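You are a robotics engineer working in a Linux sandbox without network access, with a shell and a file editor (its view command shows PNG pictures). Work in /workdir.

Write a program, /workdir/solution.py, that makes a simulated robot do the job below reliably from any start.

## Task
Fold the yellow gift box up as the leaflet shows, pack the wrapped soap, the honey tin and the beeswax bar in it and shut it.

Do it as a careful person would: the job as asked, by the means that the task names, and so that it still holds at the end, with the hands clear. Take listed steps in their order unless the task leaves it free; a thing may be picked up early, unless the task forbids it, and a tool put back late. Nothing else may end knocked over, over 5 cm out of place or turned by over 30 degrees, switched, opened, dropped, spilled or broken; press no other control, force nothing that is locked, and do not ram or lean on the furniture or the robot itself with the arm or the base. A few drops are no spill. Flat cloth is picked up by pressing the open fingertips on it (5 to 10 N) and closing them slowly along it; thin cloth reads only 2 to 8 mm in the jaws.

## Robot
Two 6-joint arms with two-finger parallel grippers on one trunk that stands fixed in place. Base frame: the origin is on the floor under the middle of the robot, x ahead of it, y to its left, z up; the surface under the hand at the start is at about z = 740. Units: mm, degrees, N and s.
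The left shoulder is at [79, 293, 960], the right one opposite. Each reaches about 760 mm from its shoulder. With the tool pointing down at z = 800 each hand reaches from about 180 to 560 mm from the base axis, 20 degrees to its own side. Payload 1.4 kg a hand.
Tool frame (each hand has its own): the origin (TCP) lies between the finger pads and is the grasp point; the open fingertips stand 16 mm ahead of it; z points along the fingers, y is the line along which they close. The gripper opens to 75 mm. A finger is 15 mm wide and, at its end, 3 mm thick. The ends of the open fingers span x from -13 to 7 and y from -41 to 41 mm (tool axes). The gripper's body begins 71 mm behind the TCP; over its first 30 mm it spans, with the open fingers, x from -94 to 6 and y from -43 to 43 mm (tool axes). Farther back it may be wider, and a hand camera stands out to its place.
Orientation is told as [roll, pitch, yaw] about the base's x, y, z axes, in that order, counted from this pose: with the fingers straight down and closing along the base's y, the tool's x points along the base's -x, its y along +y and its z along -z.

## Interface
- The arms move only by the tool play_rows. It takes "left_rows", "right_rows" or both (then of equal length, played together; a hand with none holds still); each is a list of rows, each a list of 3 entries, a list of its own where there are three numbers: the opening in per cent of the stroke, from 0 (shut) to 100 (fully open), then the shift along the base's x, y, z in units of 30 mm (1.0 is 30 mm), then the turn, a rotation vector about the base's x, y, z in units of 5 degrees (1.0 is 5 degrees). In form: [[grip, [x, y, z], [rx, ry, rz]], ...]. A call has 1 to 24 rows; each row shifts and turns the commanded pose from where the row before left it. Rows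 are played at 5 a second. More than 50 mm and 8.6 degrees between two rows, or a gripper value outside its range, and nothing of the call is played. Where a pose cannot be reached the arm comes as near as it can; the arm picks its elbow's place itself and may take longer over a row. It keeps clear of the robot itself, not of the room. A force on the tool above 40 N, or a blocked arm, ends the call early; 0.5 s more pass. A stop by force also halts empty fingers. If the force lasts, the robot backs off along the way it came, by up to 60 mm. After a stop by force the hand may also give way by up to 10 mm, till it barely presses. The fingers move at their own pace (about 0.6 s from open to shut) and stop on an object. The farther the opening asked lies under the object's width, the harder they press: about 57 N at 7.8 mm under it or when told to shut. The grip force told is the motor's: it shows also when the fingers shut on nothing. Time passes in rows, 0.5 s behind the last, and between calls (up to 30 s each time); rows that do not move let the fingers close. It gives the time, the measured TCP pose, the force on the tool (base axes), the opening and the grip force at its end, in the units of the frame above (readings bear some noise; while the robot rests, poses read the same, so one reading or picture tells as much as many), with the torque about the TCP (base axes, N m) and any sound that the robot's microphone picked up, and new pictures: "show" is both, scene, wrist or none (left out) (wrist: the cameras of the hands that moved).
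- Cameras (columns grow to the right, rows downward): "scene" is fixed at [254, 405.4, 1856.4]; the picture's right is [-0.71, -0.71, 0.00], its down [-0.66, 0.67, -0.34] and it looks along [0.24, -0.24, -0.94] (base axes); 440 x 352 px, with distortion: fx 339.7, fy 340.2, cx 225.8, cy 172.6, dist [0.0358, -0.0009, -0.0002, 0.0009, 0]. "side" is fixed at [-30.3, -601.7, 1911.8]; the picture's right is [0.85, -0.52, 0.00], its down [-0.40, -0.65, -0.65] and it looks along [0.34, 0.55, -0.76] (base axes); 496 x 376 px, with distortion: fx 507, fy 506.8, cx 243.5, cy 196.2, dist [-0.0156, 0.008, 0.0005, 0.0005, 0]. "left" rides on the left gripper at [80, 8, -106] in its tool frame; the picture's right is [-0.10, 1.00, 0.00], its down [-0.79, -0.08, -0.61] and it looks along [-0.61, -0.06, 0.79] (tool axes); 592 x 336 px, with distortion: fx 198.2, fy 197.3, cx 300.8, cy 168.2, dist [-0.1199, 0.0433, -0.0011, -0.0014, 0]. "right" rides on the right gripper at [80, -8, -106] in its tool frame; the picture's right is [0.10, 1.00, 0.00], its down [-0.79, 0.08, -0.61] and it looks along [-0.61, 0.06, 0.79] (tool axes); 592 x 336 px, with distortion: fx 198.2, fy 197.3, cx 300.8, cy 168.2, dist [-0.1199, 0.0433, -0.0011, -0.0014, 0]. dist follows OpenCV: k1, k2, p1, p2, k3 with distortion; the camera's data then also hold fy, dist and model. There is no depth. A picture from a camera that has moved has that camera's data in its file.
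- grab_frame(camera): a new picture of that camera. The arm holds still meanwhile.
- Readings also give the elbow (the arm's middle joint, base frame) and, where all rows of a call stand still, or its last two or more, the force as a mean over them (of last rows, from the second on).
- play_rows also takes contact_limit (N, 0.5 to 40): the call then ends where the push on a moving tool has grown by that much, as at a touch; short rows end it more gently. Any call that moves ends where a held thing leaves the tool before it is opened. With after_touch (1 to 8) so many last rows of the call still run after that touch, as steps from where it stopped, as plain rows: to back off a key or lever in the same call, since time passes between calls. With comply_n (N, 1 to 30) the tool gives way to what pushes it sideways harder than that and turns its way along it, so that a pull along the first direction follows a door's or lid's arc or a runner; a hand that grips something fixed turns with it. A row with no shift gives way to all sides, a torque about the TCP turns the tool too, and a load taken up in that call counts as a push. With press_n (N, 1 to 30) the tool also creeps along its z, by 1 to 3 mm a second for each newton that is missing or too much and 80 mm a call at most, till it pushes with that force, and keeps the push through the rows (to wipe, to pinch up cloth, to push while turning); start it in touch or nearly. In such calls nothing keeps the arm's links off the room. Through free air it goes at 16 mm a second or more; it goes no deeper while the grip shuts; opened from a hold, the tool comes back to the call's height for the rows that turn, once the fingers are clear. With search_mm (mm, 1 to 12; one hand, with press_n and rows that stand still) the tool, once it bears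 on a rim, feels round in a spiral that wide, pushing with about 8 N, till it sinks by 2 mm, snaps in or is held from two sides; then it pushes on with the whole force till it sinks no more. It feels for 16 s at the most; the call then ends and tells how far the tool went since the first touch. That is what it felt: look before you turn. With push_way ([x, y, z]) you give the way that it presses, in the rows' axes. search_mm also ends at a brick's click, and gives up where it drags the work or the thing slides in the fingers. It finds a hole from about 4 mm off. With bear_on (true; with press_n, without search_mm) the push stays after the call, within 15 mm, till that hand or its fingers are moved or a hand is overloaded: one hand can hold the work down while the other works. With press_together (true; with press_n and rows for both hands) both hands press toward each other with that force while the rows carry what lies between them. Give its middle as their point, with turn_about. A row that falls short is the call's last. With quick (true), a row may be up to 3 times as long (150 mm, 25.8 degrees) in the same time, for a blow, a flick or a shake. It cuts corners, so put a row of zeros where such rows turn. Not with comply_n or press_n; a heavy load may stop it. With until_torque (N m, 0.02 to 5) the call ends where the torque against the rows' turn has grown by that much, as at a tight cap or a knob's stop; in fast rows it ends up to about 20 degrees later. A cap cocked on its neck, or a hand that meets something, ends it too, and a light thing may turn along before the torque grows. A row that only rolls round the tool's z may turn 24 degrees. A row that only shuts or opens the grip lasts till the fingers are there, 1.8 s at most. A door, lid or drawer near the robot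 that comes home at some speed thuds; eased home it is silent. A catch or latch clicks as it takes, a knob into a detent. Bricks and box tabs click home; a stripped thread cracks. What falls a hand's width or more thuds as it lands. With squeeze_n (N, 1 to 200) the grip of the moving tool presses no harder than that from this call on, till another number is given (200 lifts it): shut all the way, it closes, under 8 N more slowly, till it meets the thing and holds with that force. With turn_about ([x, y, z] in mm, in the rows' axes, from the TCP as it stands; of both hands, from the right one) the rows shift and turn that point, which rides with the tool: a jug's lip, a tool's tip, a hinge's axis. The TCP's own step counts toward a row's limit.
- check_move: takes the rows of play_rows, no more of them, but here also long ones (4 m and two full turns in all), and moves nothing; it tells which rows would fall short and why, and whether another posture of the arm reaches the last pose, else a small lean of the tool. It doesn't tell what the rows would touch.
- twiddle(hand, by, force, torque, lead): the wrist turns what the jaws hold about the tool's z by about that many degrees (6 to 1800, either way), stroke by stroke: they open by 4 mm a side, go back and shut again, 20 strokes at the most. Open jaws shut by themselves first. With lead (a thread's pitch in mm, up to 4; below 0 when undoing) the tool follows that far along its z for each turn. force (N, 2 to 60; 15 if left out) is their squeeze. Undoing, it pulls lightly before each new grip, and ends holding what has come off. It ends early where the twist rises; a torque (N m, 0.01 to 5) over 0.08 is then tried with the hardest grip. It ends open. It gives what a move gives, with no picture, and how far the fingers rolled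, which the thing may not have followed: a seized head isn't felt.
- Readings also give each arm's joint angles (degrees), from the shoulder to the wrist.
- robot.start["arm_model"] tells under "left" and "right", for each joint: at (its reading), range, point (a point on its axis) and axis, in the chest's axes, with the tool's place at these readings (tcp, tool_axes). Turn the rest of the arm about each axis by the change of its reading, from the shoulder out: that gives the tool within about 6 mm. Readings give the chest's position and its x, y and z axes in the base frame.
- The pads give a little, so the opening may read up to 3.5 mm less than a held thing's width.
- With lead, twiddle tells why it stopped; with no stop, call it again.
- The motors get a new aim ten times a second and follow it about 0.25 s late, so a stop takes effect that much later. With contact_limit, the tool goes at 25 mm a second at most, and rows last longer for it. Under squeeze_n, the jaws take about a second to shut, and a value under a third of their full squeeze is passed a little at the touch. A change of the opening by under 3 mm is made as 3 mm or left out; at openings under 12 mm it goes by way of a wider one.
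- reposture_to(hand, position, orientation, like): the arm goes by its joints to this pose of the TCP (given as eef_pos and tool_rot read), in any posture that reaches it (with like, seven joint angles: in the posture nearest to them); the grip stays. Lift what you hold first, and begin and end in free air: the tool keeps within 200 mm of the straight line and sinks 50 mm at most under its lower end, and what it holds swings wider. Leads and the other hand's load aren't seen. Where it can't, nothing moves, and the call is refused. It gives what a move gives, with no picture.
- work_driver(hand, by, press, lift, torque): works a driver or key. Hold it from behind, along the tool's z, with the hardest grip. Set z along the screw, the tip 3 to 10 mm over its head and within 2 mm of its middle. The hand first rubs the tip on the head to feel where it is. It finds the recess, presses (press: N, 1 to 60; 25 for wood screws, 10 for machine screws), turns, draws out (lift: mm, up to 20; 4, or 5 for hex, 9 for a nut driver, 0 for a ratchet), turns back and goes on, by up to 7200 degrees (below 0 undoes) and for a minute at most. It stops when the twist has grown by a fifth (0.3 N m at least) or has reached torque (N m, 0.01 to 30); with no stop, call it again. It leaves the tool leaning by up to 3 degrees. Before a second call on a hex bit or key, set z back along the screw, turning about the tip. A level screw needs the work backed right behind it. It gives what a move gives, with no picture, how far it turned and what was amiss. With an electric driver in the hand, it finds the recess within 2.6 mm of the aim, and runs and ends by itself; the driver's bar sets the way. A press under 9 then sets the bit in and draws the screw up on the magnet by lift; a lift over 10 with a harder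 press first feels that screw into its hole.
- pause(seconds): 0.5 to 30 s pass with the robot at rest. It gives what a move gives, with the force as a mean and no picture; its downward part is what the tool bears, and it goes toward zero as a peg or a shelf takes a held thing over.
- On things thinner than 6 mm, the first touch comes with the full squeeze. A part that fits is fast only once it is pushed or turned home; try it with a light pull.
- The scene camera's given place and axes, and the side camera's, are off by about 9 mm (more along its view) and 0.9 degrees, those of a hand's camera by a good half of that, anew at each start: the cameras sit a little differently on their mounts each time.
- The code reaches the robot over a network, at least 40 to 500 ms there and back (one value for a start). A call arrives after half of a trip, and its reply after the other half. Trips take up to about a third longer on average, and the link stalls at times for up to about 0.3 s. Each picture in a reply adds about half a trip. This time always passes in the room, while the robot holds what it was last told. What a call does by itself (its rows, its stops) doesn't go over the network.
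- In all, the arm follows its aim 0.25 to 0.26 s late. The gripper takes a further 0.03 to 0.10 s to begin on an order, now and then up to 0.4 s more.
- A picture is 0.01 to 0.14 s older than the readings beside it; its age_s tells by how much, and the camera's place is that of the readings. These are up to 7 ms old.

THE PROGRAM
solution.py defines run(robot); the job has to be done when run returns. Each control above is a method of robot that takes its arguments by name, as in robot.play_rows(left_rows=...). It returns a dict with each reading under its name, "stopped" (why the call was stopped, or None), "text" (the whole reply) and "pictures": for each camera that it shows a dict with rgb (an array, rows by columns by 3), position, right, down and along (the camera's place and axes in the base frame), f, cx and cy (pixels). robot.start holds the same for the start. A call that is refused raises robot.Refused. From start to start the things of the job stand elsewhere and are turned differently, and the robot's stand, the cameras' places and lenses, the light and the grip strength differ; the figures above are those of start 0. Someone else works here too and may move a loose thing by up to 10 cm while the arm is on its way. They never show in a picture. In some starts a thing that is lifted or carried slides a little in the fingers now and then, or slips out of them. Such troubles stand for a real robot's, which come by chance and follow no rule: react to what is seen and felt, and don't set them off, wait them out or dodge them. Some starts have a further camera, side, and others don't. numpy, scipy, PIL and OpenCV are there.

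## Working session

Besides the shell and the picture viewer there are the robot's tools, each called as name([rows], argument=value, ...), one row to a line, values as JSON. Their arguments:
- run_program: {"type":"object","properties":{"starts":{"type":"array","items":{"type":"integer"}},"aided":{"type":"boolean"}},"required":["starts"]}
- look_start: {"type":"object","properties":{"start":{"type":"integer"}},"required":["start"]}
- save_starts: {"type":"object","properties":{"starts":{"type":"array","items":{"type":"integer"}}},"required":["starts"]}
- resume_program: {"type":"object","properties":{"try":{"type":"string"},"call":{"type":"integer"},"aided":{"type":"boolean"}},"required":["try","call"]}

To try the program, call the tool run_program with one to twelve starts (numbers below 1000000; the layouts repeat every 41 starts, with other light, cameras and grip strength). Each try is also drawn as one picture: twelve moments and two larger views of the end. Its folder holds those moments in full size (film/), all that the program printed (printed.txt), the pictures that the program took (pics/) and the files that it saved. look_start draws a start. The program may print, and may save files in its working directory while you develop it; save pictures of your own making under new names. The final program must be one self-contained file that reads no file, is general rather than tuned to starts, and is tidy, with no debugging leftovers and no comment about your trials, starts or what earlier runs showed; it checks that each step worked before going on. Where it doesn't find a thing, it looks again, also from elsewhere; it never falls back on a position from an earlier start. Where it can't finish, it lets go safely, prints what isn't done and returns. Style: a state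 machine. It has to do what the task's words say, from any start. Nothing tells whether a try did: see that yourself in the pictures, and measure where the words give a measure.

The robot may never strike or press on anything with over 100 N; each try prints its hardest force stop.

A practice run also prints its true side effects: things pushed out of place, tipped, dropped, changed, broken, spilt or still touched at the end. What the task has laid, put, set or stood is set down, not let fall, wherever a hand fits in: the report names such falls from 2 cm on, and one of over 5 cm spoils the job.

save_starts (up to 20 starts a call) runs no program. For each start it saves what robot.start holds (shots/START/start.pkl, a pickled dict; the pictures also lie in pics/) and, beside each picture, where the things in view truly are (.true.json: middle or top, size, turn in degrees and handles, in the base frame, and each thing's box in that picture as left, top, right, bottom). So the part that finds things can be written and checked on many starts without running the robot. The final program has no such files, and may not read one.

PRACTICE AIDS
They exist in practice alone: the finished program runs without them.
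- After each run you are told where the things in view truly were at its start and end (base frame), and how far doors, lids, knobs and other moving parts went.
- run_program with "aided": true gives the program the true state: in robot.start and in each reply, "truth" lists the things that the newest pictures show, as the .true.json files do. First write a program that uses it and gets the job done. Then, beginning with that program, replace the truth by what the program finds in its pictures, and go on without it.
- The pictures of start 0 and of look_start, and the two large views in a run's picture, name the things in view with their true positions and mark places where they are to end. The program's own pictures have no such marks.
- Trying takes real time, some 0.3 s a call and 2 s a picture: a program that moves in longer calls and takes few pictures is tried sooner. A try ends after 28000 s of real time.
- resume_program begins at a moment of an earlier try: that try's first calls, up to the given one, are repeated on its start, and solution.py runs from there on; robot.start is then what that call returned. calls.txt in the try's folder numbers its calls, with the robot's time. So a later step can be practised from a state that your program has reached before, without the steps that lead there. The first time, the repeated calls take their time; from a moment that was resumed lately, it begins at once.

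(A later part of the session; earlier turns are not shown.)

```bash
    def swing(self, side, route, gap):
        """Moves an arm by its joints through the postures of a route in free air."""
        arm, track = self.arms[side], []
        for a, b in zip([arm.aim, *route], route):
            shifts, turns = arm.shifts(np.linspace(a, b, 9))
            count = math.ceil(8 * max(norm(shifts[1:]).max() / 42, norm(turns[1:]).max() / 7.5, 0.01))
            track += list(np.linspace(a, b, count + 1)[1:])
        track.insert(-1, 0.7 * track[-1] + 0.3 * [arm.aim, *track][-2])
        arm.trim = np.zeros(6)
        self.play({side: [(q, arm.gap if k < 0.4 * (len(track) - 1) else gap) for k, q in enumerate(track)]})
        tool = self.belief.true_posture(side, route[-1])
        arm.goal = Move(tool.tcp + tool.axes @ TIP - TABLE * Z, tool.axes, gap, 0 * Z, TIP, arm.squeeze)

    def resync(self, side):
        """In free air: makes the robot's commanded pose the one that the arm is at."""
        name, q = HAND[side], self.joints(side)
        self.call("reposture_to", hand=name, position=list(self.readings[name + "_eef_pos"]),
                  orientation=list(self.readings[name + "_tool_rot"]))
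        self.arms[side].restart(q)
        self.arms[side].goal = self.measured(side)


def rows_between(old, new):
    shift = max(norm(new.point - old.point), norm(new.point - new.axes @ new.tip - old.point + old.axes @ old.tip))
    turn = norm(rotvec(new.axes @ old.axes.T))
    return max(1, math.ceil(max(shift, 3.5 * turn) / new.stride - 0.05), math.ceil(norm(new.force - old.force) / 4))


# ----------------------------------------------------------------------------------- planning

@dataclass
class Task:
    """A path for one hand, and the move at which the other hand stays meanwhile."""
    side: int
    path: list
    partner: Move = None


PLACES = np.array(list(itertools.product(range(260, 561, 20), range(-40, 401, 20), range(-60, 61, 10))), float)
FOOTING = np.array([(x, y, 0) for x in (-55, 55) for y in (-150, 150)], float)


def apart(first, second):
    """The least distance between two sets of spheres."""
    (a, ra), (b, rb) = first, second
    squares = dot(a, a)[..., None] + dot(b, b)[..., None, :] - 2 * a @ np.swapaxes(b, -1, -2)
    return (np.sqrt(np.maximum(squares, 0)) - ra[:, None] - rb).min((-2, -1))


class Planner:
    """Finds places for the box at which the arms can work, and free ways for the arms."""

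    def __init__(self, belief):
        self.belief, self.solids, self.table_edge = belief, {}, 0.0
        self.random = np.random.default_rng(0)

    def set_solid(self, name, corners):
        self.solids[name] = np.unique(ConvexHull(corners).equations.round(4), axis=0)

    def clearance(self, points, radii=0.0, skip=()):
        """The least distance of spheres from the things that stand on the table."""
        least = np.full(points.shape[:-2], 200.0)
        for name, planes in self.solids.items():
            if name not in skip:
                least = np.minimum(least, ((points @ planes[:, :3].T + planes[:, 3]).max(-1) - radii).min(-1))
        return least

    def spheres(self, side, move, places):
        axes, origin = table_frame(places)
        tool = axes @ move.axes
        return Posture(side, inverse(side, axes @ move.point + origin - tool @ move.tip, tool)).spheres(move.gap)

    def leeway(self, side, move, places):
        return leeway(side, joints_at(self.belief, side, move, places))

    def box_clearance(self, folds, places):
        return self.clearance(placed(places, np.vstack(panel_points(folds, "rim"))[::2]))

    def comfort(self, places, tasks, shapes, footing, keep=80, cost=0.0):
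        """For each place, how much room the tasks have there less the cost; -inf without room."""
        score = np.where(placed(places, footing)[..., 0].min(-1) >= self.table_edge, 12.0, -np.inf)
        poses = [(task.side, move) for task in tasks for move in task.path]
        poses += [(-task.side, task.partner) for task in tasks if task.partner]
        alive = np.flatnonzero(score > 0)
        for side, move in poses[::5] + poses:
            score[alive] = np.minimum(score[alive], self.leeway(side, move, places[alive]))
            alive = alive[score[alive] > 1]
        room = np.min([self.box_clearance(folds, places[alive]) for folds in shapes] + [36 + 0 * alive], 0)
        best = np.argsort(-np.where(room > 6, (score - cost)[alive] + room / 4, -np.inf))[:keep]
        alive, room = alive[best], room[best]
        for task in tasks:
            partner = task.partner and self.spheres(-task.side, task.partner, places[alive])
            if partner:
                room = np.minimum(room, self.clearance(*partner))
            for move in task.path:
                spheres = self.spheres(task.side, move, places[alive])
                room = np.minimum(room, self.clearance(*spheres))
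                if partner:
                    room = np.minimum(room, apart(spheres, partner) - 6)
        result = np.full(len(places), -np.inf)
        result[alive] = np.where(room > 6, score[alive] + room / 4, -np.inf)
        return result - cost

    def comfort_here(self, tasks, shapes=(), footing=FOOTING):
        return self.comfort(self.belief.place[None], tasks, shapes, footing)[0]

    def carry_room(self, side, grip, legs):
        """Whether a hand can slide the box from place to place without touching anything."""
        way = np.vstack([np.linspace(a, b, 8) for a, b in zip(legs, legs[1:])])
        room = np.minimum(self.box_clearance(self.belief.folds, way), self.clearance(*self.spheres(side, grip, way)))
        return self.leeway(side, grip, way).min() > -1 and room.min() > min(room[0] - 3, 6)

    def station(self, side, grip, tasks, shapes, footing=FOOTING, turn=True):
        """(score, places on the way): the best place for the tasks that this grip can slide the box to."""
        here = self.belief.place
        places = PLACES if turn else np.unique(np.c_[PLACES[:, :2], 0 * PLACES[:, 2] + here[2]], axis=0)
        places = np.vstack([here, places])
        cost = norm((places - here) * (1, 1, 3)) / 60 + 3 * (np.arange(len(places)) > 0)
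        scores = self.comfort(places, [Task(side, [grip]), *tasks], shapes, footing, cost=cost)
        for index in np.argsort(-scores)[:min(12, np.isfinite(scores).sum())]:
            goal = places[index]
            if index == 0:
                return scores[0], []
            shifts = [(0, 0, 0)] + [(x, y, 0) for x in (-60, 0, 60) for y in (-60, 0, 60)]
            for shift, turned in itertools.product(shifts, (0.5, 0, 1)):
                via = here + (goal - here) * (0.5, 0.5, turned) + shift
                on_table = placed(via, FOOTING)[:, 0].min() >= self.table_edge - 20
                if on_table and self.carry_room(side, grip, [here, via, goal]):
                    return scores[index], [via, goal]
        return -np.inf, None

    def route(self, side, start, goal, gap, other, load=0.0):
        """Postures that lead an arm from start to goal, clear of the box and of everything else."""
        card = cKDTree(placed(self.belief.place, np.vstack(panel_points(self.belief.folds, "cloud"))))

        def shortfall(routes):
            legs = np.linspace(routes[:, :-1], routes[:, 1:], 9, axis=2).reshape(len(routes), -1, 6)
            arm = self.belief.true_posture(side, legs)
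            centres, radii = arm.spheres(gap)
            hand = centres[..., 8:, :]
            room = np.min([(card.query(hand, distance_upper_bound=80)[0] - radii[8:]).min(-1),
                           (centres[..., 2] - radii).min(-1) - TABLE, self.clearance(centres, radii),
                           apart((centres, radii), other) - 20, 4 * leeway(side, legs) + 20], 0)
            if load:
                room = np.min([room, card.query(arm.tcp)[0] - load, self.clearance(arm.tcp[..., None, :], load),
                               arm.tcp[..., 2] - load - TABLE], 0)
            # Near its ends a route cannot have more room than the ends themselves.
            ends = [room[:, [k]] - 4 + 0.25 * norm(arm.tcp - arm.tcp[:, [k]]) for k in (0, -1)]
            return (np.minimum(np.minimum(*ends), 24) - room).max(1)

        def length(routes):
            return np.abs(np.diff(routes, axis=1)).max(2).sum(1)

        if shortfall(np.array([[start, goal]]))[0] <= 0:
            return [goal]
        heights = (40, 100, 180)
        routes = [[start, lifted(start + a * (goal - start), up), lifted(goal + b * (start - goal), down), goal]
                  for up, down in itertools.product(heights, heights) for a, b in ((0, 0), (0.3, 0.3))]
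        routes = np.array(routes)
        for attempt in range(6):
            missing = shortfall(routes)
            order = np.argsort(length(routes) + 40 * np.maximum(missing, 0))
            if missing[order[0]] <= 2 * attempt:
                return list(routes[order[0], 1:])
            parents = routes[np.resize(order[:5], 50)]
            parents[5:, 1:3] += self.random.normal(0, (10, 10, 14, 16, 16, 25), (45, 2, 6))
            routes = np.clip(parents, LOWEST, HIGHEST)
        raise Trouble(f"there is no free way for the {HAND[side]} arm")
E
cat > src/d_ops.py <<'E'


# ---------------------------------------------------------------------------------- the folds
# Each path is written for the left hand and the left side of the box, in the box's frame. It
# begins in free air, and ends there unless it is a hold. Card springs back, so each fold is
# bent well beyond its angle and kept there for some seconds.

ON_CARD, ON_TWO_CARDS = (0.8, 5), (4, 14)
UPRIGHT = 89


def mirrored_folds(folds, side):
    """The folds as the left hand would meet them if it did the job of this side."""
    if side == LEFT:
        return folds
    swap = {"left": "right", "right": "left"}
    return {" ".join(swap.get(word, word) for word in name.split()): angle for name, angle in folds.items()}


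def sided(operation, side, folds, *arguments):
    return operation(mirrored_folds(folds, side), *arguments).on(side)


def pinch_pose(folds, panel, x, y, heading, camera):
    """Point and tool axes for a pinch on a panel, the fingers pointing along the flat blank's heading."""
    axes, shift = panel_frame(folds, panel)
    fingers, closing = vec(cos(heading), sin(heading), 0), camera * Z
    return axes @ vec(x, y, 0) + shift, axes @ np.c_[np.cross(closing, fingers), closing, fingers]


def pinch(point, axes, gap, distance, squeeze, expect):
    path = Path.start(point - distance * axes[:, 2], axes, gap)
    return path.to(point, trim=3).to(gap=0, squeeze=squeeze, expect=expect)


def press(folds, x, y, axes, force, gap=0):
    point = vec(x, y, CARD)
    path = Path.start(point - 70 * axes[:, 2], axes, gap)
    return path.to(point + 8 * Z).to(point, dwell=0.2).to(force=-force * Z)


def grip_flat(folds, yaw):
    return press(folds, 0, 0, leaning(0, 0, yaw), 15, gap=STROKE)


def grip_front(folds, y, heading, camera):
    return pinch(*pinch_pose({"front": UPRIGHT}, "front", -93.5, y, heading, camera), 36, 85, 40, ON_CARD)


def grip_wall(folds, lean):
    axes, point = leaning(0, lean), vec(-5, 85, 58 if lean > 45 else 48)
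    path = Path.start(point - 70 * axes[:, 2] + 10 * Z, axes, 34)
    return path.to(point + 8 * Z).to(point, trim=3).to(gap=0, squeeze=40, expect=ON_TWO_CARDS)


def release(goal, distance=85):
    """The way out of a hold."""
    path = Path([goal.then(force=0 * Z, relax=True)])
    if goal.squeeze < FULL_SQUEEZE:
        path.to(gap=32, squeeze=FULL_SQUEEZE)
    return path.back(distance)


def crease_front(folds, anchor, force):
    """One fingertip stands on the crease, the other takes the free edge and rolls it up."""
    axes, middle = rot(-2.2 * Y) @ leaning(0, 0, -90 * anchor), vec(-94, 35, CARD / 2)
    tip = vec(0, 35.5 * anchor, 16)
    foot = middle + axes @ (tip - TIP)
    path = Path.start(middle + 70 * Z, axes, STROKE).to(middle + 8 * Z, trim=1.2)
    path.to(middle, dwell=0.2).to(force=-force * Z, dwell=0.2)
    path.to(foot, tip=tip, dwell=0.2).to(gap=57, squeeze=8, dwell=1.2)
    path.to(axes=rot(6 * Y) @ axes, stride=7).to(axes=rot(34 * Y) @ axes, stride=14, dwell=3)
    path.to(gap=STROKE, squeeze=FULL_SQUEEZE, stride=22).to(force=0 * Z).back(50)
    return path.to(path[-1].point + 40 * Z, rot(20 * Y) @ axes)


def raise_front(folds):
    """The shut fingers lift the front wall's edge and push the wall right over."""
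    def behind(angle):
        return vec(-WALL_X - 62 * cos(angle) - 5 * sin(angle), 35, 2 + 62 * sin(angle) - 3 * cos(angle))

    def push(angle, force):
        axes = slanted(np.clip((110 - angle) / 2.4, 0, 25), -15, 70)
        return dict(point=behind(angle), axes=axes, force=force * vec(sin(angle), 0, cos(angle)))

    angle = folds["front"]
    if angle < 35:
        height = max(5, 0.5 * RIM * sin(angle))
        edge = -WALL_X - RIM * cos(angle)
        path = Path.start((edge - 20, 35, 75), slanted(25, -15, 70), 0).to((edge - 16, 35, height), trim=1.2)
        path.to((edge + 7, 35, height), force=0.8 * X, stride=12, dwell=0.4)
        path.to((edge + 11, 35, height + 10), force=X + Z).to((-105, 35, max(30, height + 16)))
    else:
        start = push(angle, 0)
        outside = start["point"] - 22 * vec(sin(angle), 0, cos(angle))
        path = Path.start(outside + 70 * Z, start["axes"], 0).to(outside)
    for step, force in ((50, 1.3), (65, 1.6), (80, 1.8), (95, 2), (110, 2.2), (125, 2.5), (135, 3),
                        (142, 3.5), (150, 4), (155, 6)):
        if step > angle:
            path.to(**push(step, force), stride=14)
    path.to(**push(158, 11), dwell=6)
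    for step in (145, 120, 100, 80):
        path.to(behind(step), force=0 * Z, stride=20)
    return path.to((-100, 35, 110))


def tilted(move, angle):
    """A move on the blank when that is tipped so that its left side rises."""
    return move.turned(angle * X, vec(0, -WALL_Y, 0))


def fork(flat, bent, angle):
    """Slips the open jaws over a flap of the tipped blank and shuts them."""
    goal = tilted(Path.start(flat[0], bent[1], 50)[0], angle)
    way = rot(angle * X) @ flat[1][:, 2]
    path = Path.start(goal.point - 70 * way - 40 * goal.axes[:, 2] + 25 * Z, goal.axes, 50)
    path.to(goal.point - 70 * way, stage=1).to(goal.point, dwell=0.2)
    return path.to(rot(angle * X) @ (bent[0] + WALL_Y * Y) - WALL_Y * Y, gap=0, squeeze=50, dwell=1, expect=ON_CARD)


BACK_TILTS, FLAP_TILTS = (14, 9, 4, 0), (12, 10, 5, 0)


def raise_back(folds):
    """Takes the lid by its wing and swings it over with the back wall."""
    def wing(back, bend):
        shape = {"back": back, "left wing": bend, "lid": -max(0, back - 100)}
        return pinch_pose(shape, "left wing", 172, 92, -105, -1)

    start = min(folds["back"], 14)
    path = fork(wing(start, 0), wing(start, 12), BACK_TILTS[0])
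    for back, bend, tilt in zip((4, 9, 14), (15, 18, 20), BACK_TILTS[1:]):
        path.append(tilted(path[-1].then(*wing(max(back, start), bend), stage=2), tilt))
    for back, bend, force in ((30, 12, 0.7), (50, 4, 1.2), (70, 0, 1.6), (90, 0, 2), (105, 0, 2.3),
                              (120, 0, 2.8), (135, 0, 3.3)):
        path.to(*wing(back, bend), force=force * vec(-sin(back), 0, cos(back)), stage=3, dwell=6 * (back == 135))
    for back in (120, 105, 90, 74):
        path.to(*wing(back, 0), force=0 * Z)
    return path.to(gap=34, squeeze=FULL_SQUEEZE).back(80)


def fold_ear(folds, wall):
    """The shut fingers push an ear round."""
    name, sign = f"left {wall} ear", 1 if wall == "back" else -1
    lean, first, last = (56, 8, 40) if wall == "back" else (45, 5, 15)

    def axes(angle):
        return rot(np.interp(angle, (30, 105), (first, last)) * Z) @ rot(-lean * X) @ DOWN

    def behind(angle, distance=7):
        return on_panel({**folds, name: angle}, name, sign * 77.5, 121, -distance)

    start = min(folds[name], 45)
    path = Path.start(behind(start, 25) - 60 * axes(0)[:, 2], axes(0), 0).to(behind(start, 25), trim=2.5)
    for angle in range(15 * int(max(start, 0) / 15), 136, 15):
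        path.to(behind(angle), axes(angle), force=panel_normal({**folds, name: angle}, name) * (0.4 + angle / 100))
    path.to(trim=1.5, dwell=3).to(behind(110), force=0 * Z, relax=True).to(behind(85))
    return path.to(behind(80) - 70 * axes(135)[:, 2])


def crease_flap(folds):
    """Bends a side flap up, so that it stays high enough for a finger to get under it."""
    def flap(outer, top):
        return pinch_pose({"left outer": outer, "left top": top, "left inner": top}, "left inner", 5, 200, -65, -1)

    start = float(np.clip(folds["left outer"], 0, 14))
    path = fork(flap(start, 0), flap(max(start, 4), 5), FLAP_TILTS[0])
    for outer, top, tilt in zip((15, 30, 45), (6, 5, 3), FLAP_TILTS[1:]):
        path.append(tilted(path[-1].then(*flap(outer, top), stage=2), tilt))
    path.to(*flap(60, 0), stage=3).to(*flap(72, 0), trim=2.5, dwell=3.5)
    path.to(*flap(55, 0), relax=True).to(*flap(40, 0))
    return path.to(gap=34, squeeze=FULL_SQUEEZE).back(70)


def hold_back_ear(folds):
    """Holds the box by a back ear; the second stage stands the back wall upright by it."""
    def ear(back, angle):
        return pinch_pose({"back": back, "left back ear": angle}, "left back ear", 97.5, 113, 220, -1)

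    path = pinch(*ear(folds["back"], np.clip(folds["left back ear"], 60, 90)), 41, 80, 60, ON_CARD)
    path.to(*ear(max(68, min(folds["back"], 75)), UPRIGHT), force=-6 * Z)
    for back, force in ((75, 7), (82, 8), (UPRIGHT, 10)):
        path.to(*ear(back, UPRIGHT), force=-force * Z, stage=1, stride=12)
    return path.to(force=-14 * Z)


def roll_wall(folds):
    """One finger rolls the flap up and over; then both squeeze the wall and push its tab home."""
    x, gap = 5, 62
    finger = vec(0, -gap / 2 - 2, 16)

    def axes(lean):
        return rot(-lean * X) @ leaning(0, 32)

    def push(outer, top, lean):
        shape = {"left outer": outer, "left top": top, "left inner": top}
        return dict(point=on_panel(shape, "left inner", x, 216, -4), axes=axes(lean),
                    force=panel_normal(shape, "left inner"))

    path = Path.start((x - 30, 290, 100), axes(45), 7.5).to((x, 255, 25), dwell=0.2).to((x, 195, 25))
    path.to(push(42, 0, 45)["point"]).to(push(48, 2, 42)["point"], axes(42), gap=gap, tip=finger, dwell=0.4)
    path.to(**push(60, 4, 35)).to(**push(80, 8, 15))
    for outer, top, lean in ((87, 18, 5), (88, 28, 0), (88, 37, 0), (88, 46, 0)):
        path.to(**push(outer, top, lean), stage=1, dwell=0.4 * (top == 46))
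    path.to((x, 92 - gap / 2, 55), tip=TIP, force=-Z, dwell=0.6).to((x, 92 - gap / 2, 35), dwell=0.4)
    path.to((x, 72, 28), gap=40, force=0 * Z, dwell=0.4).to((x, 79, 24), gap=26, dwell=0.4)
    path.to((x, 85, 28), gap=0, dwell=1).to(squeeze=10, dwell=0.4).to(squeeze=3, dwell=0.4)
    path.to(force=-15 * Z, dwell=0.4)
    path.to(force=0 * Z, stage=2).to(gap=22, squeeze=FULL_SQUEEZE).to((0, 85, 45))
    return path.to(gap=0, squeeze=40, expect=ON_TWO_CARDS).to(force=-6 * Z)


def crease_tuck(folds):
    """Pinches the tuck flap from the side and bends it far over while the lid leans back."""
    def tuck(lid, angle):
        return pinch_pose({**folds, "lid": lid, "tuck": angle}, "tuck", 248, 52, -105, -1)

    path = pinch(*tuck(folds["lid"], folds["tuck"]), 52, 75, 40, ON_CARD)
    for lid, angle in ((-15, 50), (-25, 90), (-38, 120), (-52, 146)):
        if angle > folds["tuck"]:
            path.to(*tuck(lid, angle), trim=3, dwell=4.5 * (angle == 146))
    path.to(*tuck(-30, 115), relax=True).to(*tuck(-10, 92)).to(*tuck(5, 86), dwell=2).to(*tuck(-8, 86))
    return path.to(gap=30, squeeze=FULL_SQUEEZE).back(70)


def fold_wing(folds):
    """One finger pushes a wing round; then the jaws clamp it against the lid."""
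    def at(y, inward):
        return on_panel(folds, "lid", 165, y, inward)

    axes, gap, radius = pinch_pose(folds, "lid", 165, 0, -110, -1)[1], 56, 46
    path = Path.start(at(180, -25) + 15 * Z, axes, gap, vec(0, -gap / 2 - 2, 16)).to(at(77 + radius, -22), trim=2.5)
    for angle, lead in ((10, 3), (30, 7), (52, 8), (75, 7), (100, 4), (122, 2)):
        path.to(at(77 + radius * cos(angle), lead + radius * sin(angle)), trim=3)
    path.to(at(42, 13), tip=TIP, gap=32, relax=True, dwell=0.4).to(at(38, 7), gap=14, stride=8, dwell=4)
    return path.to(at(42, 16), gap=50, stride=22, dwell=0.4).to(at(110, 16)).to(at(180, 0))


def shut_lid(folds):
    """The jaws span the ridge of lid and tuck, steer the tuck into the box and press the lid home."""
    back, tip = 91, vec(7, 0, 16)

    def astride(lid, tuck):
        shape = {"back": back, "lid": lid, "tuck": tuck}
        rear, fore = on_panel(shape, "lid", 189, 30, -1.5), on_panel(shape, "tuck", 259, 30, -1.5)
        across = (rear - fore) / norm(rear - fore)
        fingers = cos(65) * vec(across[2], 0, -across[0]) - sin(65) * Y
        return (rear + fore) / 2, np.c_[np.cross(across, fingers), across, fingers], norm(rear - fore)

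    lid = folds["back"] + folds["lid"] - back
    point, axes, _ = astride(lid, folds["tuck"])
    path = Path.start(point - 80 * axes[:, 2], axes, STROKE, tip).to(point, trim=2.5)
    for lead, tuck in ((3, 100), (6, 112), (10, 122)):
        point, axes, gap = astride(lid + lead, tuck)
        path.to(point, axes, gap=gap, force=-2 * Z, dwell=0.4)
    for angle in (15, 35, 50, 60, 70):
        if angle > lid + 10:
            force = (1 + angle / 50) * panel_normal({"back": UPRIGHT, "lid": angle}, "lid") - 1.5 * Z
            path.to(*astride(angle, 122)[:2], force=force, trim=3, stage=1)
    anchor = path[-1].point + path[-1].axes[:, 1] * gap / 2
    path.to(anchor, tip=tip + gap / 2 * Y)
    path.to(axes=astride(45, 122)[1], tip=tip + 20 * Y, gap=40, force=-4 * Z, dwell=0.4)
    path.to(axes=astride(28, 122)[1], tip=tip + 35 * Y, gap=70, dwell=0.4)
    for angle in (80, 90):
        path.to(on_panel({"back": back, "lid": angle}, "lid", 192, 25, -1.5), force=(45 - angle) / 6 * Z, trim=3)
    path.to(force=-15 * Z, dwell=3).to(force=0 * Z, relax=True)
    return path.to(path[-1].point + 80 * Z)


def press_lid(folds):
    """Presses a lid home that is nearly shut."""
    def on_lid(angle):
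        return on_panel({"back": 90, "lid": angle}, "lid", 200, 0, -1.5)

    path = Path.start(on_lid(folds["lid"]) + 60 * Z, leaning(0, 20), 0).to(on_lid(folds["lid"]), dwell=0.2)
    path.to(on_lid(90), force=-6 * Z, stride=10).to(force=-16 * Z, dwell=3).to(force=0 * Z)
    return path.to(on_lid(90) + 80 * Z)


def good_pose(underside, lean):
    """Point and axes of the fingertips on a good whose length lies along x."""
    return underside + vec(min(14 * sin(lean) / cos(lean), 20), 0, 3.5 + 7 * sin(lean)), leaning(0, lean)


def pick_good(good, support, lean):
    """In the good's frame: from above it, down to the grip and up again."""
    point, axes = good_pose(support * Z, lean)
    holding = (good.width - 7, good.width + 4)
    path = Path.start(point + (45 + lean) * Z, axes, min(good.width + 20, STROKE)).to(point + 22 * Z, trim=1.5)
    path.to(point).to(gap=0, squeeze=28, expect=holding)
    return path.to(point + 85 * Z, expect=holding)


def set_good(good, underside, lean, height):
    """From this height down to where the good rests, and up again without it."""
    point, axes = good_pose(underside, lean)
    above = vec(point[0] - 8, point[1], height)
    path = Path([Path.start(above, axes, 0)[0].then(squeeze=28)])
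    path.to(point + 22 * Z, trim=1.5, expect=(good.width - 7, good.width + 4))
    path.to(point, force=-Z, stride=12, dwell=0.2)
    path.to(gap=good.width + 9, squeeze=FULL_SQUEEZE, stage=1).to(point + 10 * Z, force=0 * Z)
    return path.to(above, stride=22)
E
cat > src/e_job.py <<'E'


# -------------------------------------------------------------------------- the state machine

class State(enum.Enum):
    SURVEY = "finding the blank"
    CALIBRATE = "measuring the arms against the blank"
    CREASE_FRONT = "creasing the front wall"
    RAISE_FRONT = "raising the front wall"
    RAISE_BACK = "raising the back wall"
    FOLD_EARS = "folding the ears in"
    CREASE_FLAP = "bending a side flap up"
    ROLL_WALL = "rolling a side wall in"
    PACK = "packing"
    CREASE_TUCK = "folding the tuck flap"
    FOLD_WING = "folding a wing"
    SHUT_LID = "shutting the lid"
    PRESS_LID = "pressing the lid home"
    FINISH = "taking the hands away"
    DONE = "done"


GRIPS = {"flat": (grip_flat, [(0,), (-45,), (45,)]),
         "front": (grip_front, [(45, 0, -1), (50, -30, 1)]),
         "wall": (grip_wall, [(52,)])}
PARKED = {LEFT: vec(45, -10, 100, 80, 0, 0), RIGHT: vec(-25, -10, 100, 80, 0, 0)}
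LATCHED = {"outer": 90, "top": 81, "inner": 99, "front ear": 89.5, "back ear": 89.5}
PACK_LEAN, PACK_HEIGHT = 30, 115
MOST_TRIES = 5


class Job:
    def __init__(self, robot):
        self.belief = Belief()
        self.rig, self.planner = Rig(robot, self.belief), Planner(self.belief)
        self.views = [View(name, picture, robot.start) for name, picture in robot.start["pictures"].items()]
        self.holds = {LEFT: None, RIGHT: None}      # the kind of hold that each hand has on the box
        self.engaged = set()                        # the hands that are not in free air
        self.load = None                            # the carrying hand, and how to put its good back
        self.spots = {}                             # where each good was last seen
        self.board = None
        self.surveyed = self.finished = False
        self.calibrated, self.latched, self.packed = set(), set(), set()
        self.tries = collections.Counter()

    # ------------------------------------------------------------------------- transitions

    def run(self):
        state, subject = self.next_state()
        while state is not State.DONE:
            self.tries[state, subject] += 1
            if self.tries[state, subject] > MOST_TRIES:
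                return self.give_up(state, subject)
            try:
                getattr(self, state.name.lower())(*[subject] * (subject is not None))
            except Shifted:
                self.tries[state, subject] -= 0.5
            except Trouble as trouble:
                print(f"Trouble in {state.value}: {trouble}")
                self.recover()
            state, subject = self.next_state()
        print("The box is folded, packed and shut.")

    def next_state(self):
        """The first step that the box, as last seen, still needs."""
        folds = self.belief.folds
        if not self.surveyed:
            return State.SURVEY, None
        for side in set(HAND) - self.calibrated:
            return State.CALIBRATE, side
        if folds["back"] < 40:
            if folds["front"] < 5.5:
                return State.CREASE_FRONT, None
            if folds["front"] < (82 if self.tries[State.RAISE_FRONT, None] < 2 else 72):
                return State.RAISE_FRONT, None
            return State.RAISE_BACK, None
        loose = [side for side in (RIGHT, LEFT) if side not in self.latched]
        for side in loose:
            if self.open_ears(side):
                return State.FOLD_EARS, side
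            if folds[SIDE[side] + "outer"] < 17:
                return State.CREASE_FLAP, side
        for side in loose:
            return State.ROLL_WALL, side
        for good in GOODS:
            if good not in self.packed:
                return State.PACK, good
        if folds["lid"] < 55:
            if folds["tuck"] < 62:
                return State.CREASE_TUCK, None
            for side in (RIGHT, LEFT):
                if folds[SIDE[side] + "wing"] < 82:
                    return State.FOLD_WING, side
            return State.SHUT_LID, None
        if folds["lid"] < 86:
            return State.PRESS_LID, None
        return (State.DONE if self.finished else State.FINISH), None

    def open_ears(self, side):
        return [wall for wall in ("front", "back") if self.belief.folds[f"{SIDE[side]}{wall} ear"] < 52]

    def recover(self):
        """Lets go of everything, takes the hands away and measures the whole box again."""
        for step in (self.put_back, self.back_out, self.park, self.look_again):
            try:
                step()
            except (Trouble, Shifted) as trouble:
                print(f"Trouble in recovering: {trouble}")

    def give_up(self, state, subject):
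        self.recover()
        subject = f" ({HAND.get(subject) or subject.name})" if subject else ""
        unpacked = ", ".join(good.name for good in GOODS if good not in self.packed) or "none"
        print(f"Not done: {state.value}{subject} keeps failing. Side walls latched: {len(self.latched)} of 2. "
              f"Goods not packed: {unpacked}. Lid at {self.belief.folds['lid']:.0f} of 90 degrees.")

    # ---------------------------------------------------------------------------- looking

    def look(self, sides=(), check=()):
        """Measures the box, above all the folds to check. Raises Shifted if it has been moved."""
        names = self.rig.fixed_cameras[:2 if check else 1] + [HAND[side] for side in sides]
        self.views = [self.rig.view(name) for name in names]
        belief, before = self.belief, self.belief.place
        for attempt in range(3):
            if attempt:
                belief.locate(self.views[0], 24 * attempt, 80 * attempt)
            for name in check:
                belief.sweep(self.views, name, np.arange(-36 if name == "lid" else 0, 125, 6), 250)
            if belief.fit(self.views):
                break
        else:
            belief.reset("place", before, (10, 10, 4))
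            raise Trouble("the box does not look as expected")
        if not check and norm((belief.place - before) * (1, 1, 3)) > 22:
            raise Shifted("the box has been moved")

    def expect(self, sigma=6, **angles):
        """Notes what a step should have made of the folds, and that it may have moved the box."""
        for name, angle in angles.items():
            self.belief.reset(name, angle, sigma)
        self.belief.loosen("place", (3, 3, 1.5))

    def look_again(self):
        if not self.surveyed or len(self.calibrated) < 2:
            return
        fast = {SIDE[side] + name for side in self.latched for name in LATCHED}
        fast |= {"front", "back"} if self.latched else set()
        self.belief.loosen("place", (10, 10, 5))
        self.look([LEFT, RIGHT], [name for name in FOLDS if name not in fast and "top" not in name])

    def note_goods(self, views):
        """Notes where these views show the goods that lie outside the box."""
        card = placed(self.belief.place, np.vstack(panel_points(self.belief.folds, "cloud")))
        found = {}
        for good in GOODS:
            spots = [(misfit + bool(view.side), place) for view in views
                     for misfit, place in spot_good(good, view, self.belief.camera(view), TABLE + BOARD_SIZE[2])
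                     if self.planner.clearance(placed(place, Z[None]), skip=("board", *GOODS)) > 25
                     and norm(card[card[:, 2] < TABLE + 30, :2] - place[:2]).min() > 15
                     and all(norm(place[:2] - other[:2]) > 30 for other in found.values())]
            if spots:
                found[good] = min(spots, key=lambda spot: spot[0])[1]
        for good, place in found.items():
            self.note_spot(good, place)
        return found

    def note_spot(self, good, place):
        self.spots[good] = place
        self.planner.set_solid(good, block(place, good.length, good.width, BOARD_SIZE[2] + good.height))

    def note_room(self, views):
        """Notes the leaflet, the goods, their board, and how near the table surely reaches."""
        for view in views:
            corners = None if view.side else spot_leaflet(view, self.belief.camera(view))
            if corners is not None:
                self.planner.set_solid("leaflet", corners)
                break
        self.note_goods(views)
        known = [np.vstack(self.belief.rims())]
        self.board = spot_board(views[0], self.belief.camera(views[0]), list(self.spots.values()))
        if self.board is not None:
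            known.append(block(self.board, *BOARD_SIZE))
            self.planner.set_solid("board", known[-1])
        self.planner.table_edge = np.vstack(known)[:, 0].min() - 20

    # ----------------------------------------------------------------------------- moving

    def follow(self, side, path, place=None):
        self.rig.follow({side: path}, self.belief.place if place is None else place)

    def arm_spheres(self, side, q=None):
        q = self.rig.joints(side) if q is None else q
        return self.belief.true_posture(side, q).spheres(self.rig.arms[side].gap)

    def travel(self, side, q, gap=None):
        arm = self.rig.arms[side]
        gap = arm.gap if gap is None else gap
        load = 45 if self.load else 0
        width = self.rig.gap(side) if self.load else (gap + arm.gap) / 2
        self.rig.swing(side, self.planner.route(side, arm.aim, q, width, self.arm_spheres(-side), load), gap)

    def make_way(self, side, obstacles):
        """Draws a free arm back until it is well clear of these sets of spheres."""
        for share in (0, 0.35, 0.7, 1):
            q = self.rig.arms[side].aim
            q = q + share * (PARKED[side] - q)
            if self.holds[side] or min(apart(self.arm_spheres(side, q), s) for s in obstacles) > 55:
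                break
        if share:
            self.travel(side, q)

    def go_to(self, side, path, place):
        """Brings a hand to the beginning of a path and the other one out of the way."""
        self.let_go(side)
        self.make_way(-side, [self.planner.spheres(side, move, place) for move in path])
        self.travel(side, joints_at(self.belief, side, path[0], place), path[0].gap)

    def begin(self, side, operation, *arguments):
        """Goes to where an operation begins, looks from there and returns its path as then seen."""
        self.go_to(side, sided(operation, side, self.belief.folds, *arguments), self.belief.place)
        self.look([side])
        self.engaged.add(side)
        return sided(operation, side, self.belief.folds, *arguments)

    def end(self, side, **angles):
        """After an operation: measures the folds that it should have made."""
        self.engaged.discard(side)
        self.expect(**angles)
        self.look([side], list(angles))

    def hold(self, side, kind, operation, *arguments):
        path = self.begin(side, operation, *arguments)
        self.follow(side, path.stage(0))
        self.holds[side] = kind
        self.belief.loosen("place", (1.5, 1.5, 0.7))
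        return path

    def held(self, side):
        return self.rig.goal(side, self.belief.place)

    def let_go(self, side):
        if self.holds[side]:
            self.holds[side] = None
            self.follow(side, release(self.held(side)))
            self.engaged.discard(side)
            self.belief.loosen("place", (2, 2, 1))

    def park(self):
        for side in sorted(HAND, key=lambda side: -self.rig.readings[HAND[side] + "_eef_pos"][2]):
            self.let_go(side)
            self.travel(side, PARKED[side])

    def back_out(self):
        """Opens and withdraws the hands from wherever a step has left them."""
        for side in HAND:
            arm, start = self.rig.arms[side], self.rig.measured(side)
            if side in self.engaged:
                pinching = arm.gap < self.rig.gap(side) - 0.8 or self.holds[side] in ("front", "wall", "ear")
                opened = start.then(gap=min(self.rig.gap(side) + 24 * pinching, STROKE), squeeze=FULL_SQUEEZE)
                ways = [-start.axes[:, 2] * length + rise * Z for length, rise in ((90, 10), (60, 40), (20, 70))]
                ends = [opened.then(start.point + way) for way in ways]
                end = max(ends, key=lambda move: min(self.planner.leeway(side, move, ON_TABLE), 3))
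                arm.goal = start
                try:
                    self.follow(side, [start, opened, end], ON_TABLE)
                except Trouble as trouble:
                    print(f"Trouble in withdrawing: {trouble}")
            self.holds[side] = None
        self.engaged.clear()
        for side in HAND:
            self.rig.resync(side)

    def put_back(self):
        load, self.load = self.load, None
        if load and self.rig.gap(load[0]) > 10:
            side, path, place = load
            if side in self.engaged:
                start = self.rig.measured(side)
                self.follow(side, [start.then(vec(*start.point[:2], PACK_HEIGHT))], ON_TABLE)
            self.travel(side, joints_at(self.belief, side, path[0], place))
            self.follow(side, path, place)

    def carry(self, side, legs):
        """Slides the box, which this hand holds, through these places."""
        grip, start = self.held(side), self.belief.place
        flat = self.holds[side] == "flat"
        way = np.vstack([np.linspace(a, b, 4)[1:] for a, b in zip([start, *legs], legs)])
        card = np.vstack(panel_points(self.belief.folds, "rim"))
        self.make_way(-side, [self.planner.spheres(side, grip, place) for place in way]
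                      + [(placed(place, card), np.full(len(card), -25)) for place in way])
        path = Path()
        for place, before in zip(way, [start, *way]):
            axes, origin = table_frame(place)
            move = grip.then(grip.point + Z * (not flat), stride=16).moved(axes, origin - TABLE * Z)
            pull = vec(*(place - before)[:2], 0)
            path.append(move.then(force=move.force + 6 * pull / (norm(pull) + 1) if flat else 0 * Z))
        path.to(path[-1].point - Z * (not flat), force=grip.force[2] * Z, trim=None if flat else 2.5,
                expect=None if flat else (0.8, 14))
        self.belief.mean[self.belief.slots["place"]] = legs[-1]
        self.belief.loosen("place", (12, 12, 5) if flat else (3, 3, 1.5))
        self.follow(side, path, ON_TABLE)

    def plan_station(self, side, kind, tasks, shapes, footing):
        """(score, side, grip's arguments, places on the way) for each way this hand can bring the box."""
        operation, options = GRIPS[kind]
        if self.holds[side] == kind:
            grips = [(None, self.held(side))]
        else:
            paths = [(option, sided(operation, side, self.belief.folds, *option)) for option in options]
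            grips = [(option, path[-1]) for option, path in paths
                     if self.planner.comfort_here([Task(side, path)], footing=FOOTING * 0.3) > 0]
        plans = []
        for option, grip in grips:
            exit_ = Task(side, release(grip)[-1:])
            score, legs = self.planner.station(side, grip, [exit_, *tasks(grip)], shapes, footing, kind != "flat")
            if legs is not None:
                plans.append((score, side, option, legs))
        return plans

    def station(self, holders, kind, tasks, shapes=(), footing=FOOTING):
        """Has one of the holders take the box and slide it to where `tasks(side, grip)` have room."""
        shapes = [self.belief.folds] + [{**self.belief.folds, **shape} for shape in shapes]
        for relay in (True, False):
            plans = [plan for side in holders
                     for plan in self.plan_station(side, kind, functools.partial(tasks, side), shapes, footing)]
            if plans:
                _, side, option, legs = max(plans, key=lambda plan: plan[0] + 2 * (plan[1] == holders[0]))
                self.bring(side, kind, option, legs)
                return side
            if relay:
                self.relay(holders, kind)
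        raise Trouble("there is no place with room for this step")

    def relay(self, holders, kind):
        """Has the other hand slide the box to where a holder can take it."""
        operation, options = GRIPS[kind]
        plans = []
        for side, option in itertools.product(holders, options):
            task = Task(side, sided(operation, side, self.belief.folds, *option))
            plans += self.plan_station(-side, kind, lambda grip: [task], [self.belief.folds], FOOTING)
        if plans:
            _, side, option, legs = max(plans, key=lambda plan: plan[0])
            self.bring(side, kind, option, legs)

    def bring(self, side, kind, option, legs):
        if option is not None:
            self.let_go(-side)
            self.hold(side, kind, GRIPS[kind][0], *option)
            if kind == "front":
                self.belief.reset("front", UPRIGHT - 1, 2)
        if legs:
            self.let_go(-side)
            self.carry(side, legs)

    def bear_down(self, side, force):
        self.follow(side, [self.held(side).then(force=-force * Z)])

    # ------------------------------------------------------------------------- the states

    def survey(self):
        if self.tries[State.SURVEY, None] > 1:
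            PARKED[LEFT][0] += 12
        for side, arm in self.rig.arms.items():
            self.rig.swing(side, [lifted(arm.aim, 50), PARKED[side]], STROKE)
        fixed = [self.rig.view(name) for name in self.rig.fixed_cameras]
        for view in fixed:
            self.belief.reset("place", (420, 150, 0), (300, 300, 90))
            self.belief.locate(view, 88, 300)
            if self.belief.fit([view]):
                break
        else:
            raise Trouble("the blank is not to be seen")
        self.note_room(fixed)
        self.first_views, self.surveyed = self.views, True

    def calibrate(self, side):
        """Photographs the flat blank from several postures, which tells the arm's errors."""
        shots = []
        for q, gap in zip(self.viewpoints(side), itertools.cycle((STROKE, 35, 10))):
            self.travel(side, q, gap)
            shots.append([self.rig.view("scene"), self.rig.view(HAND[side])])
        self.travel(side, PARKED[side])
        hand_views = [view for view in self.first_views if view.side == side] + [shot[1] for shot in shots]
        self.belief.fit_mount(side, hand_views)
        matches = 0
        for self.views in shots:
            if not self.belief.fit(self.views[:1]):
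                self.belief.locate(self.views[0], 48, 160)
            matches += self.belief.fit(self.views)
        if matches < len(shots) - 2:
            raise Trouble(f"the {HAND[side]} camera does not see the blank well")
        self.calibrated.add(side)
        if len(self.calibrated) == 2:
            self.look(check=["floor"][:0])
            self.views += [self.rig.view(name) for name in self.rig.fixed_cameras[1:]]
            self.belief.fit(self.views)
            self.note_room(self.views + [view for view in self.first_views if view.side == RIGHT])

    def viewpoints(self, side, count=6):
        """Unlike postures from which a hand's camera sees the blank, in a short order."""
        random, candidates = self.planner.random, []
        for _ in range(500):
            axes = leaning(random.uniform(0, 360), random.uniform(0, 45), random.uniform(-90, 90))
            sight = axes @ vec(-0.42, 0, 0.9)
            target = placed(self.belief.place, random.uniform((-20, -110, 0), (110, 110, 0), (1, 3)))[0]
            tcp = target - sight * random.uniform(200, 300) - axes @ vec(80, 0, -106)
            if sight[2] < -0.6 and tcp[2] > TABLE + 60:
                candidates.append(inverse(side, tcp, axes))
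        candidates = np.array(candidates)
        spheres = Posture(side, candidates).spheres(STROKE)
        room = np.minimum(self.planner.clearance(*spheres), apart(spheres, self.arm_spheres(-side)) - 30)
        candidates = candidates[(leeway(side, candidates) > 8) & (room > 50)]
        if len(candidates) < count:
            raise Trouble("there is no room to look at the blank")
        chosen = [candidates[norm(candidates - self.rig.arms[side].aim).argmin()]]
        while len(chosen) < count:
            distances = norm((candidates[:, None] - chosen) * (2, 1, 1, 1, 1, 0.6)).min(1)
            chosen.append(candidates[np.argsort(distances)[int(0.85 * len(distances))]])
        orders = ([chosen[0], *rest] for rest in itertools.permutations(chosen[1:]))
        return min(orders, key=lambda order: np.abs(np.diff([*order, PARKED[side]], axis=0)).max(1).sum())

    def front_tasks(self, side, anchor):
        folds = self.belief.folds
        swing = sided(raise_front, side, {"front": max(folds["front"], 10)})
        presser = sided(press, -side, folds, *FRONT_PRESS)
        return [Task(side, sided(crease_front, side, folds, anchor, 20)),
                Task(-side, presser), Task(side, swing, presser[-1])]

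    def front_side(self):
        """The hand and anchor finger for the front wall; drags the blank if neither has room."""
        footing = np.vstack([FOOTING, [(-140, -50, 0), (-140, 50, 0)]])
        ways = list(itertools.product((LEFT, RIGHT), (1, -1)))
        scores = [self.planner.comfort_here(self.front_tasks(*way), footing=footing) for way in ways]
        if max(scores) > 6:
            return ways[int(np.argmax(np.minimum(scores, 14)))]
        plans = [plan for way in ways for side in HAND for plan in
                 self.plan_station(side, "flat", lambda grip: self.front_tasks(*way), [self.belief.folds], footing)]
        if not plans:
            raise Trouble("there is no place with room for the front wall")
        _, side, option, legs = max(plans, key=lambda plan: plan[0])
        if not legs:
            return ways[int(np.argmax(scores))]
        self.bring(side, "flat", option, legs)
        self.let_go(side)
        self.look([side], ["front"])
        raise Shifted("the blank has been dragged")

    def crease_front(self):
        side, anchor = self.front_side()
        self.follow(side, self.begin(side, crease_front, anchor, 16 + 4 * min(self.tries[State.CREASE_FRONT, None], 3)))
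        self.end(side, front=8)

    def raise_front(self):
        side, _ = self.front_side()
        self.go_to(side, sided(raise_front, side, self.belief.folds), self.belief.place)
        self.holds[side] = "waiting"
        try:
            self.hold(-side, "press", press, *FRONT_PRESS)
        finally:
            self.holds[side] = None
        self.follow(side, self.begin(side, raise_front))
        self.let_go(-side)
        self.end(side, front=87)

    def take_tipped(self, side, operation, tilts):
        """The other hand tips the blank; this one takes a flap of it, and both lower it again."""
        path = self.begin(side, operation)
        grip = self.held(-side).then(force=0 * Z, stride=12)
        tips = Path(tilted(grip if side == LEFT else grip.mirrored(), tilt) for tilt in tilts).on(side)
        self.follow(-side, [grip, tips[0]])
        self.follow(side, path.stage(0) + path.stage(1))
        self.rig.follow({side: path.stage(2), -side: tips[1:]}, self.belief.place)
        return path.stage(3)

    def tipped_tasks(self, holder, grip, operation, tilts):
        path = sided(operation, -holder, self.belief.folds)
        tipped = Path([tilted(grip if holder == RIGHT else grip.mirrored(), tilts[0])]).on(-holder)[0]
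        return path, [Task(-holder, path.stage(0) + path.stage(1) + path.stage(2), tipped)]

    def raise_back(self):
        def tasks(holder, grip):
            path, tipping = self.tipped_tasks(holder, grip, raise_back, BACK_TILTS)
            presser = sided(press, holder, {}, *BACK_PRESS)
            return tipping + [Task(holder, presser), Task(-holder, path.stage(3), presser[-1])]

        holder = self.station([LEFT, RIGHT], "front", tasks, [{"back": 40}, {"back": 60}])
        swing = self.take_tipped(-holder, raise_back, BACK_TILTS)
        self.holds[-holder] = "wing"
        self.expect(3, back=14, **{SIDE[-holder] + "wing": 20})
        self.hold(holder, "press", press, *BACK_PRESS)
        self.follow(-holder, swing)
        self.holds[-holder] = None
        self.expect(4, lid=-8, **{SIDE[-holder] + "wing": 3})
        self.belief.reset("back", 64, 6)
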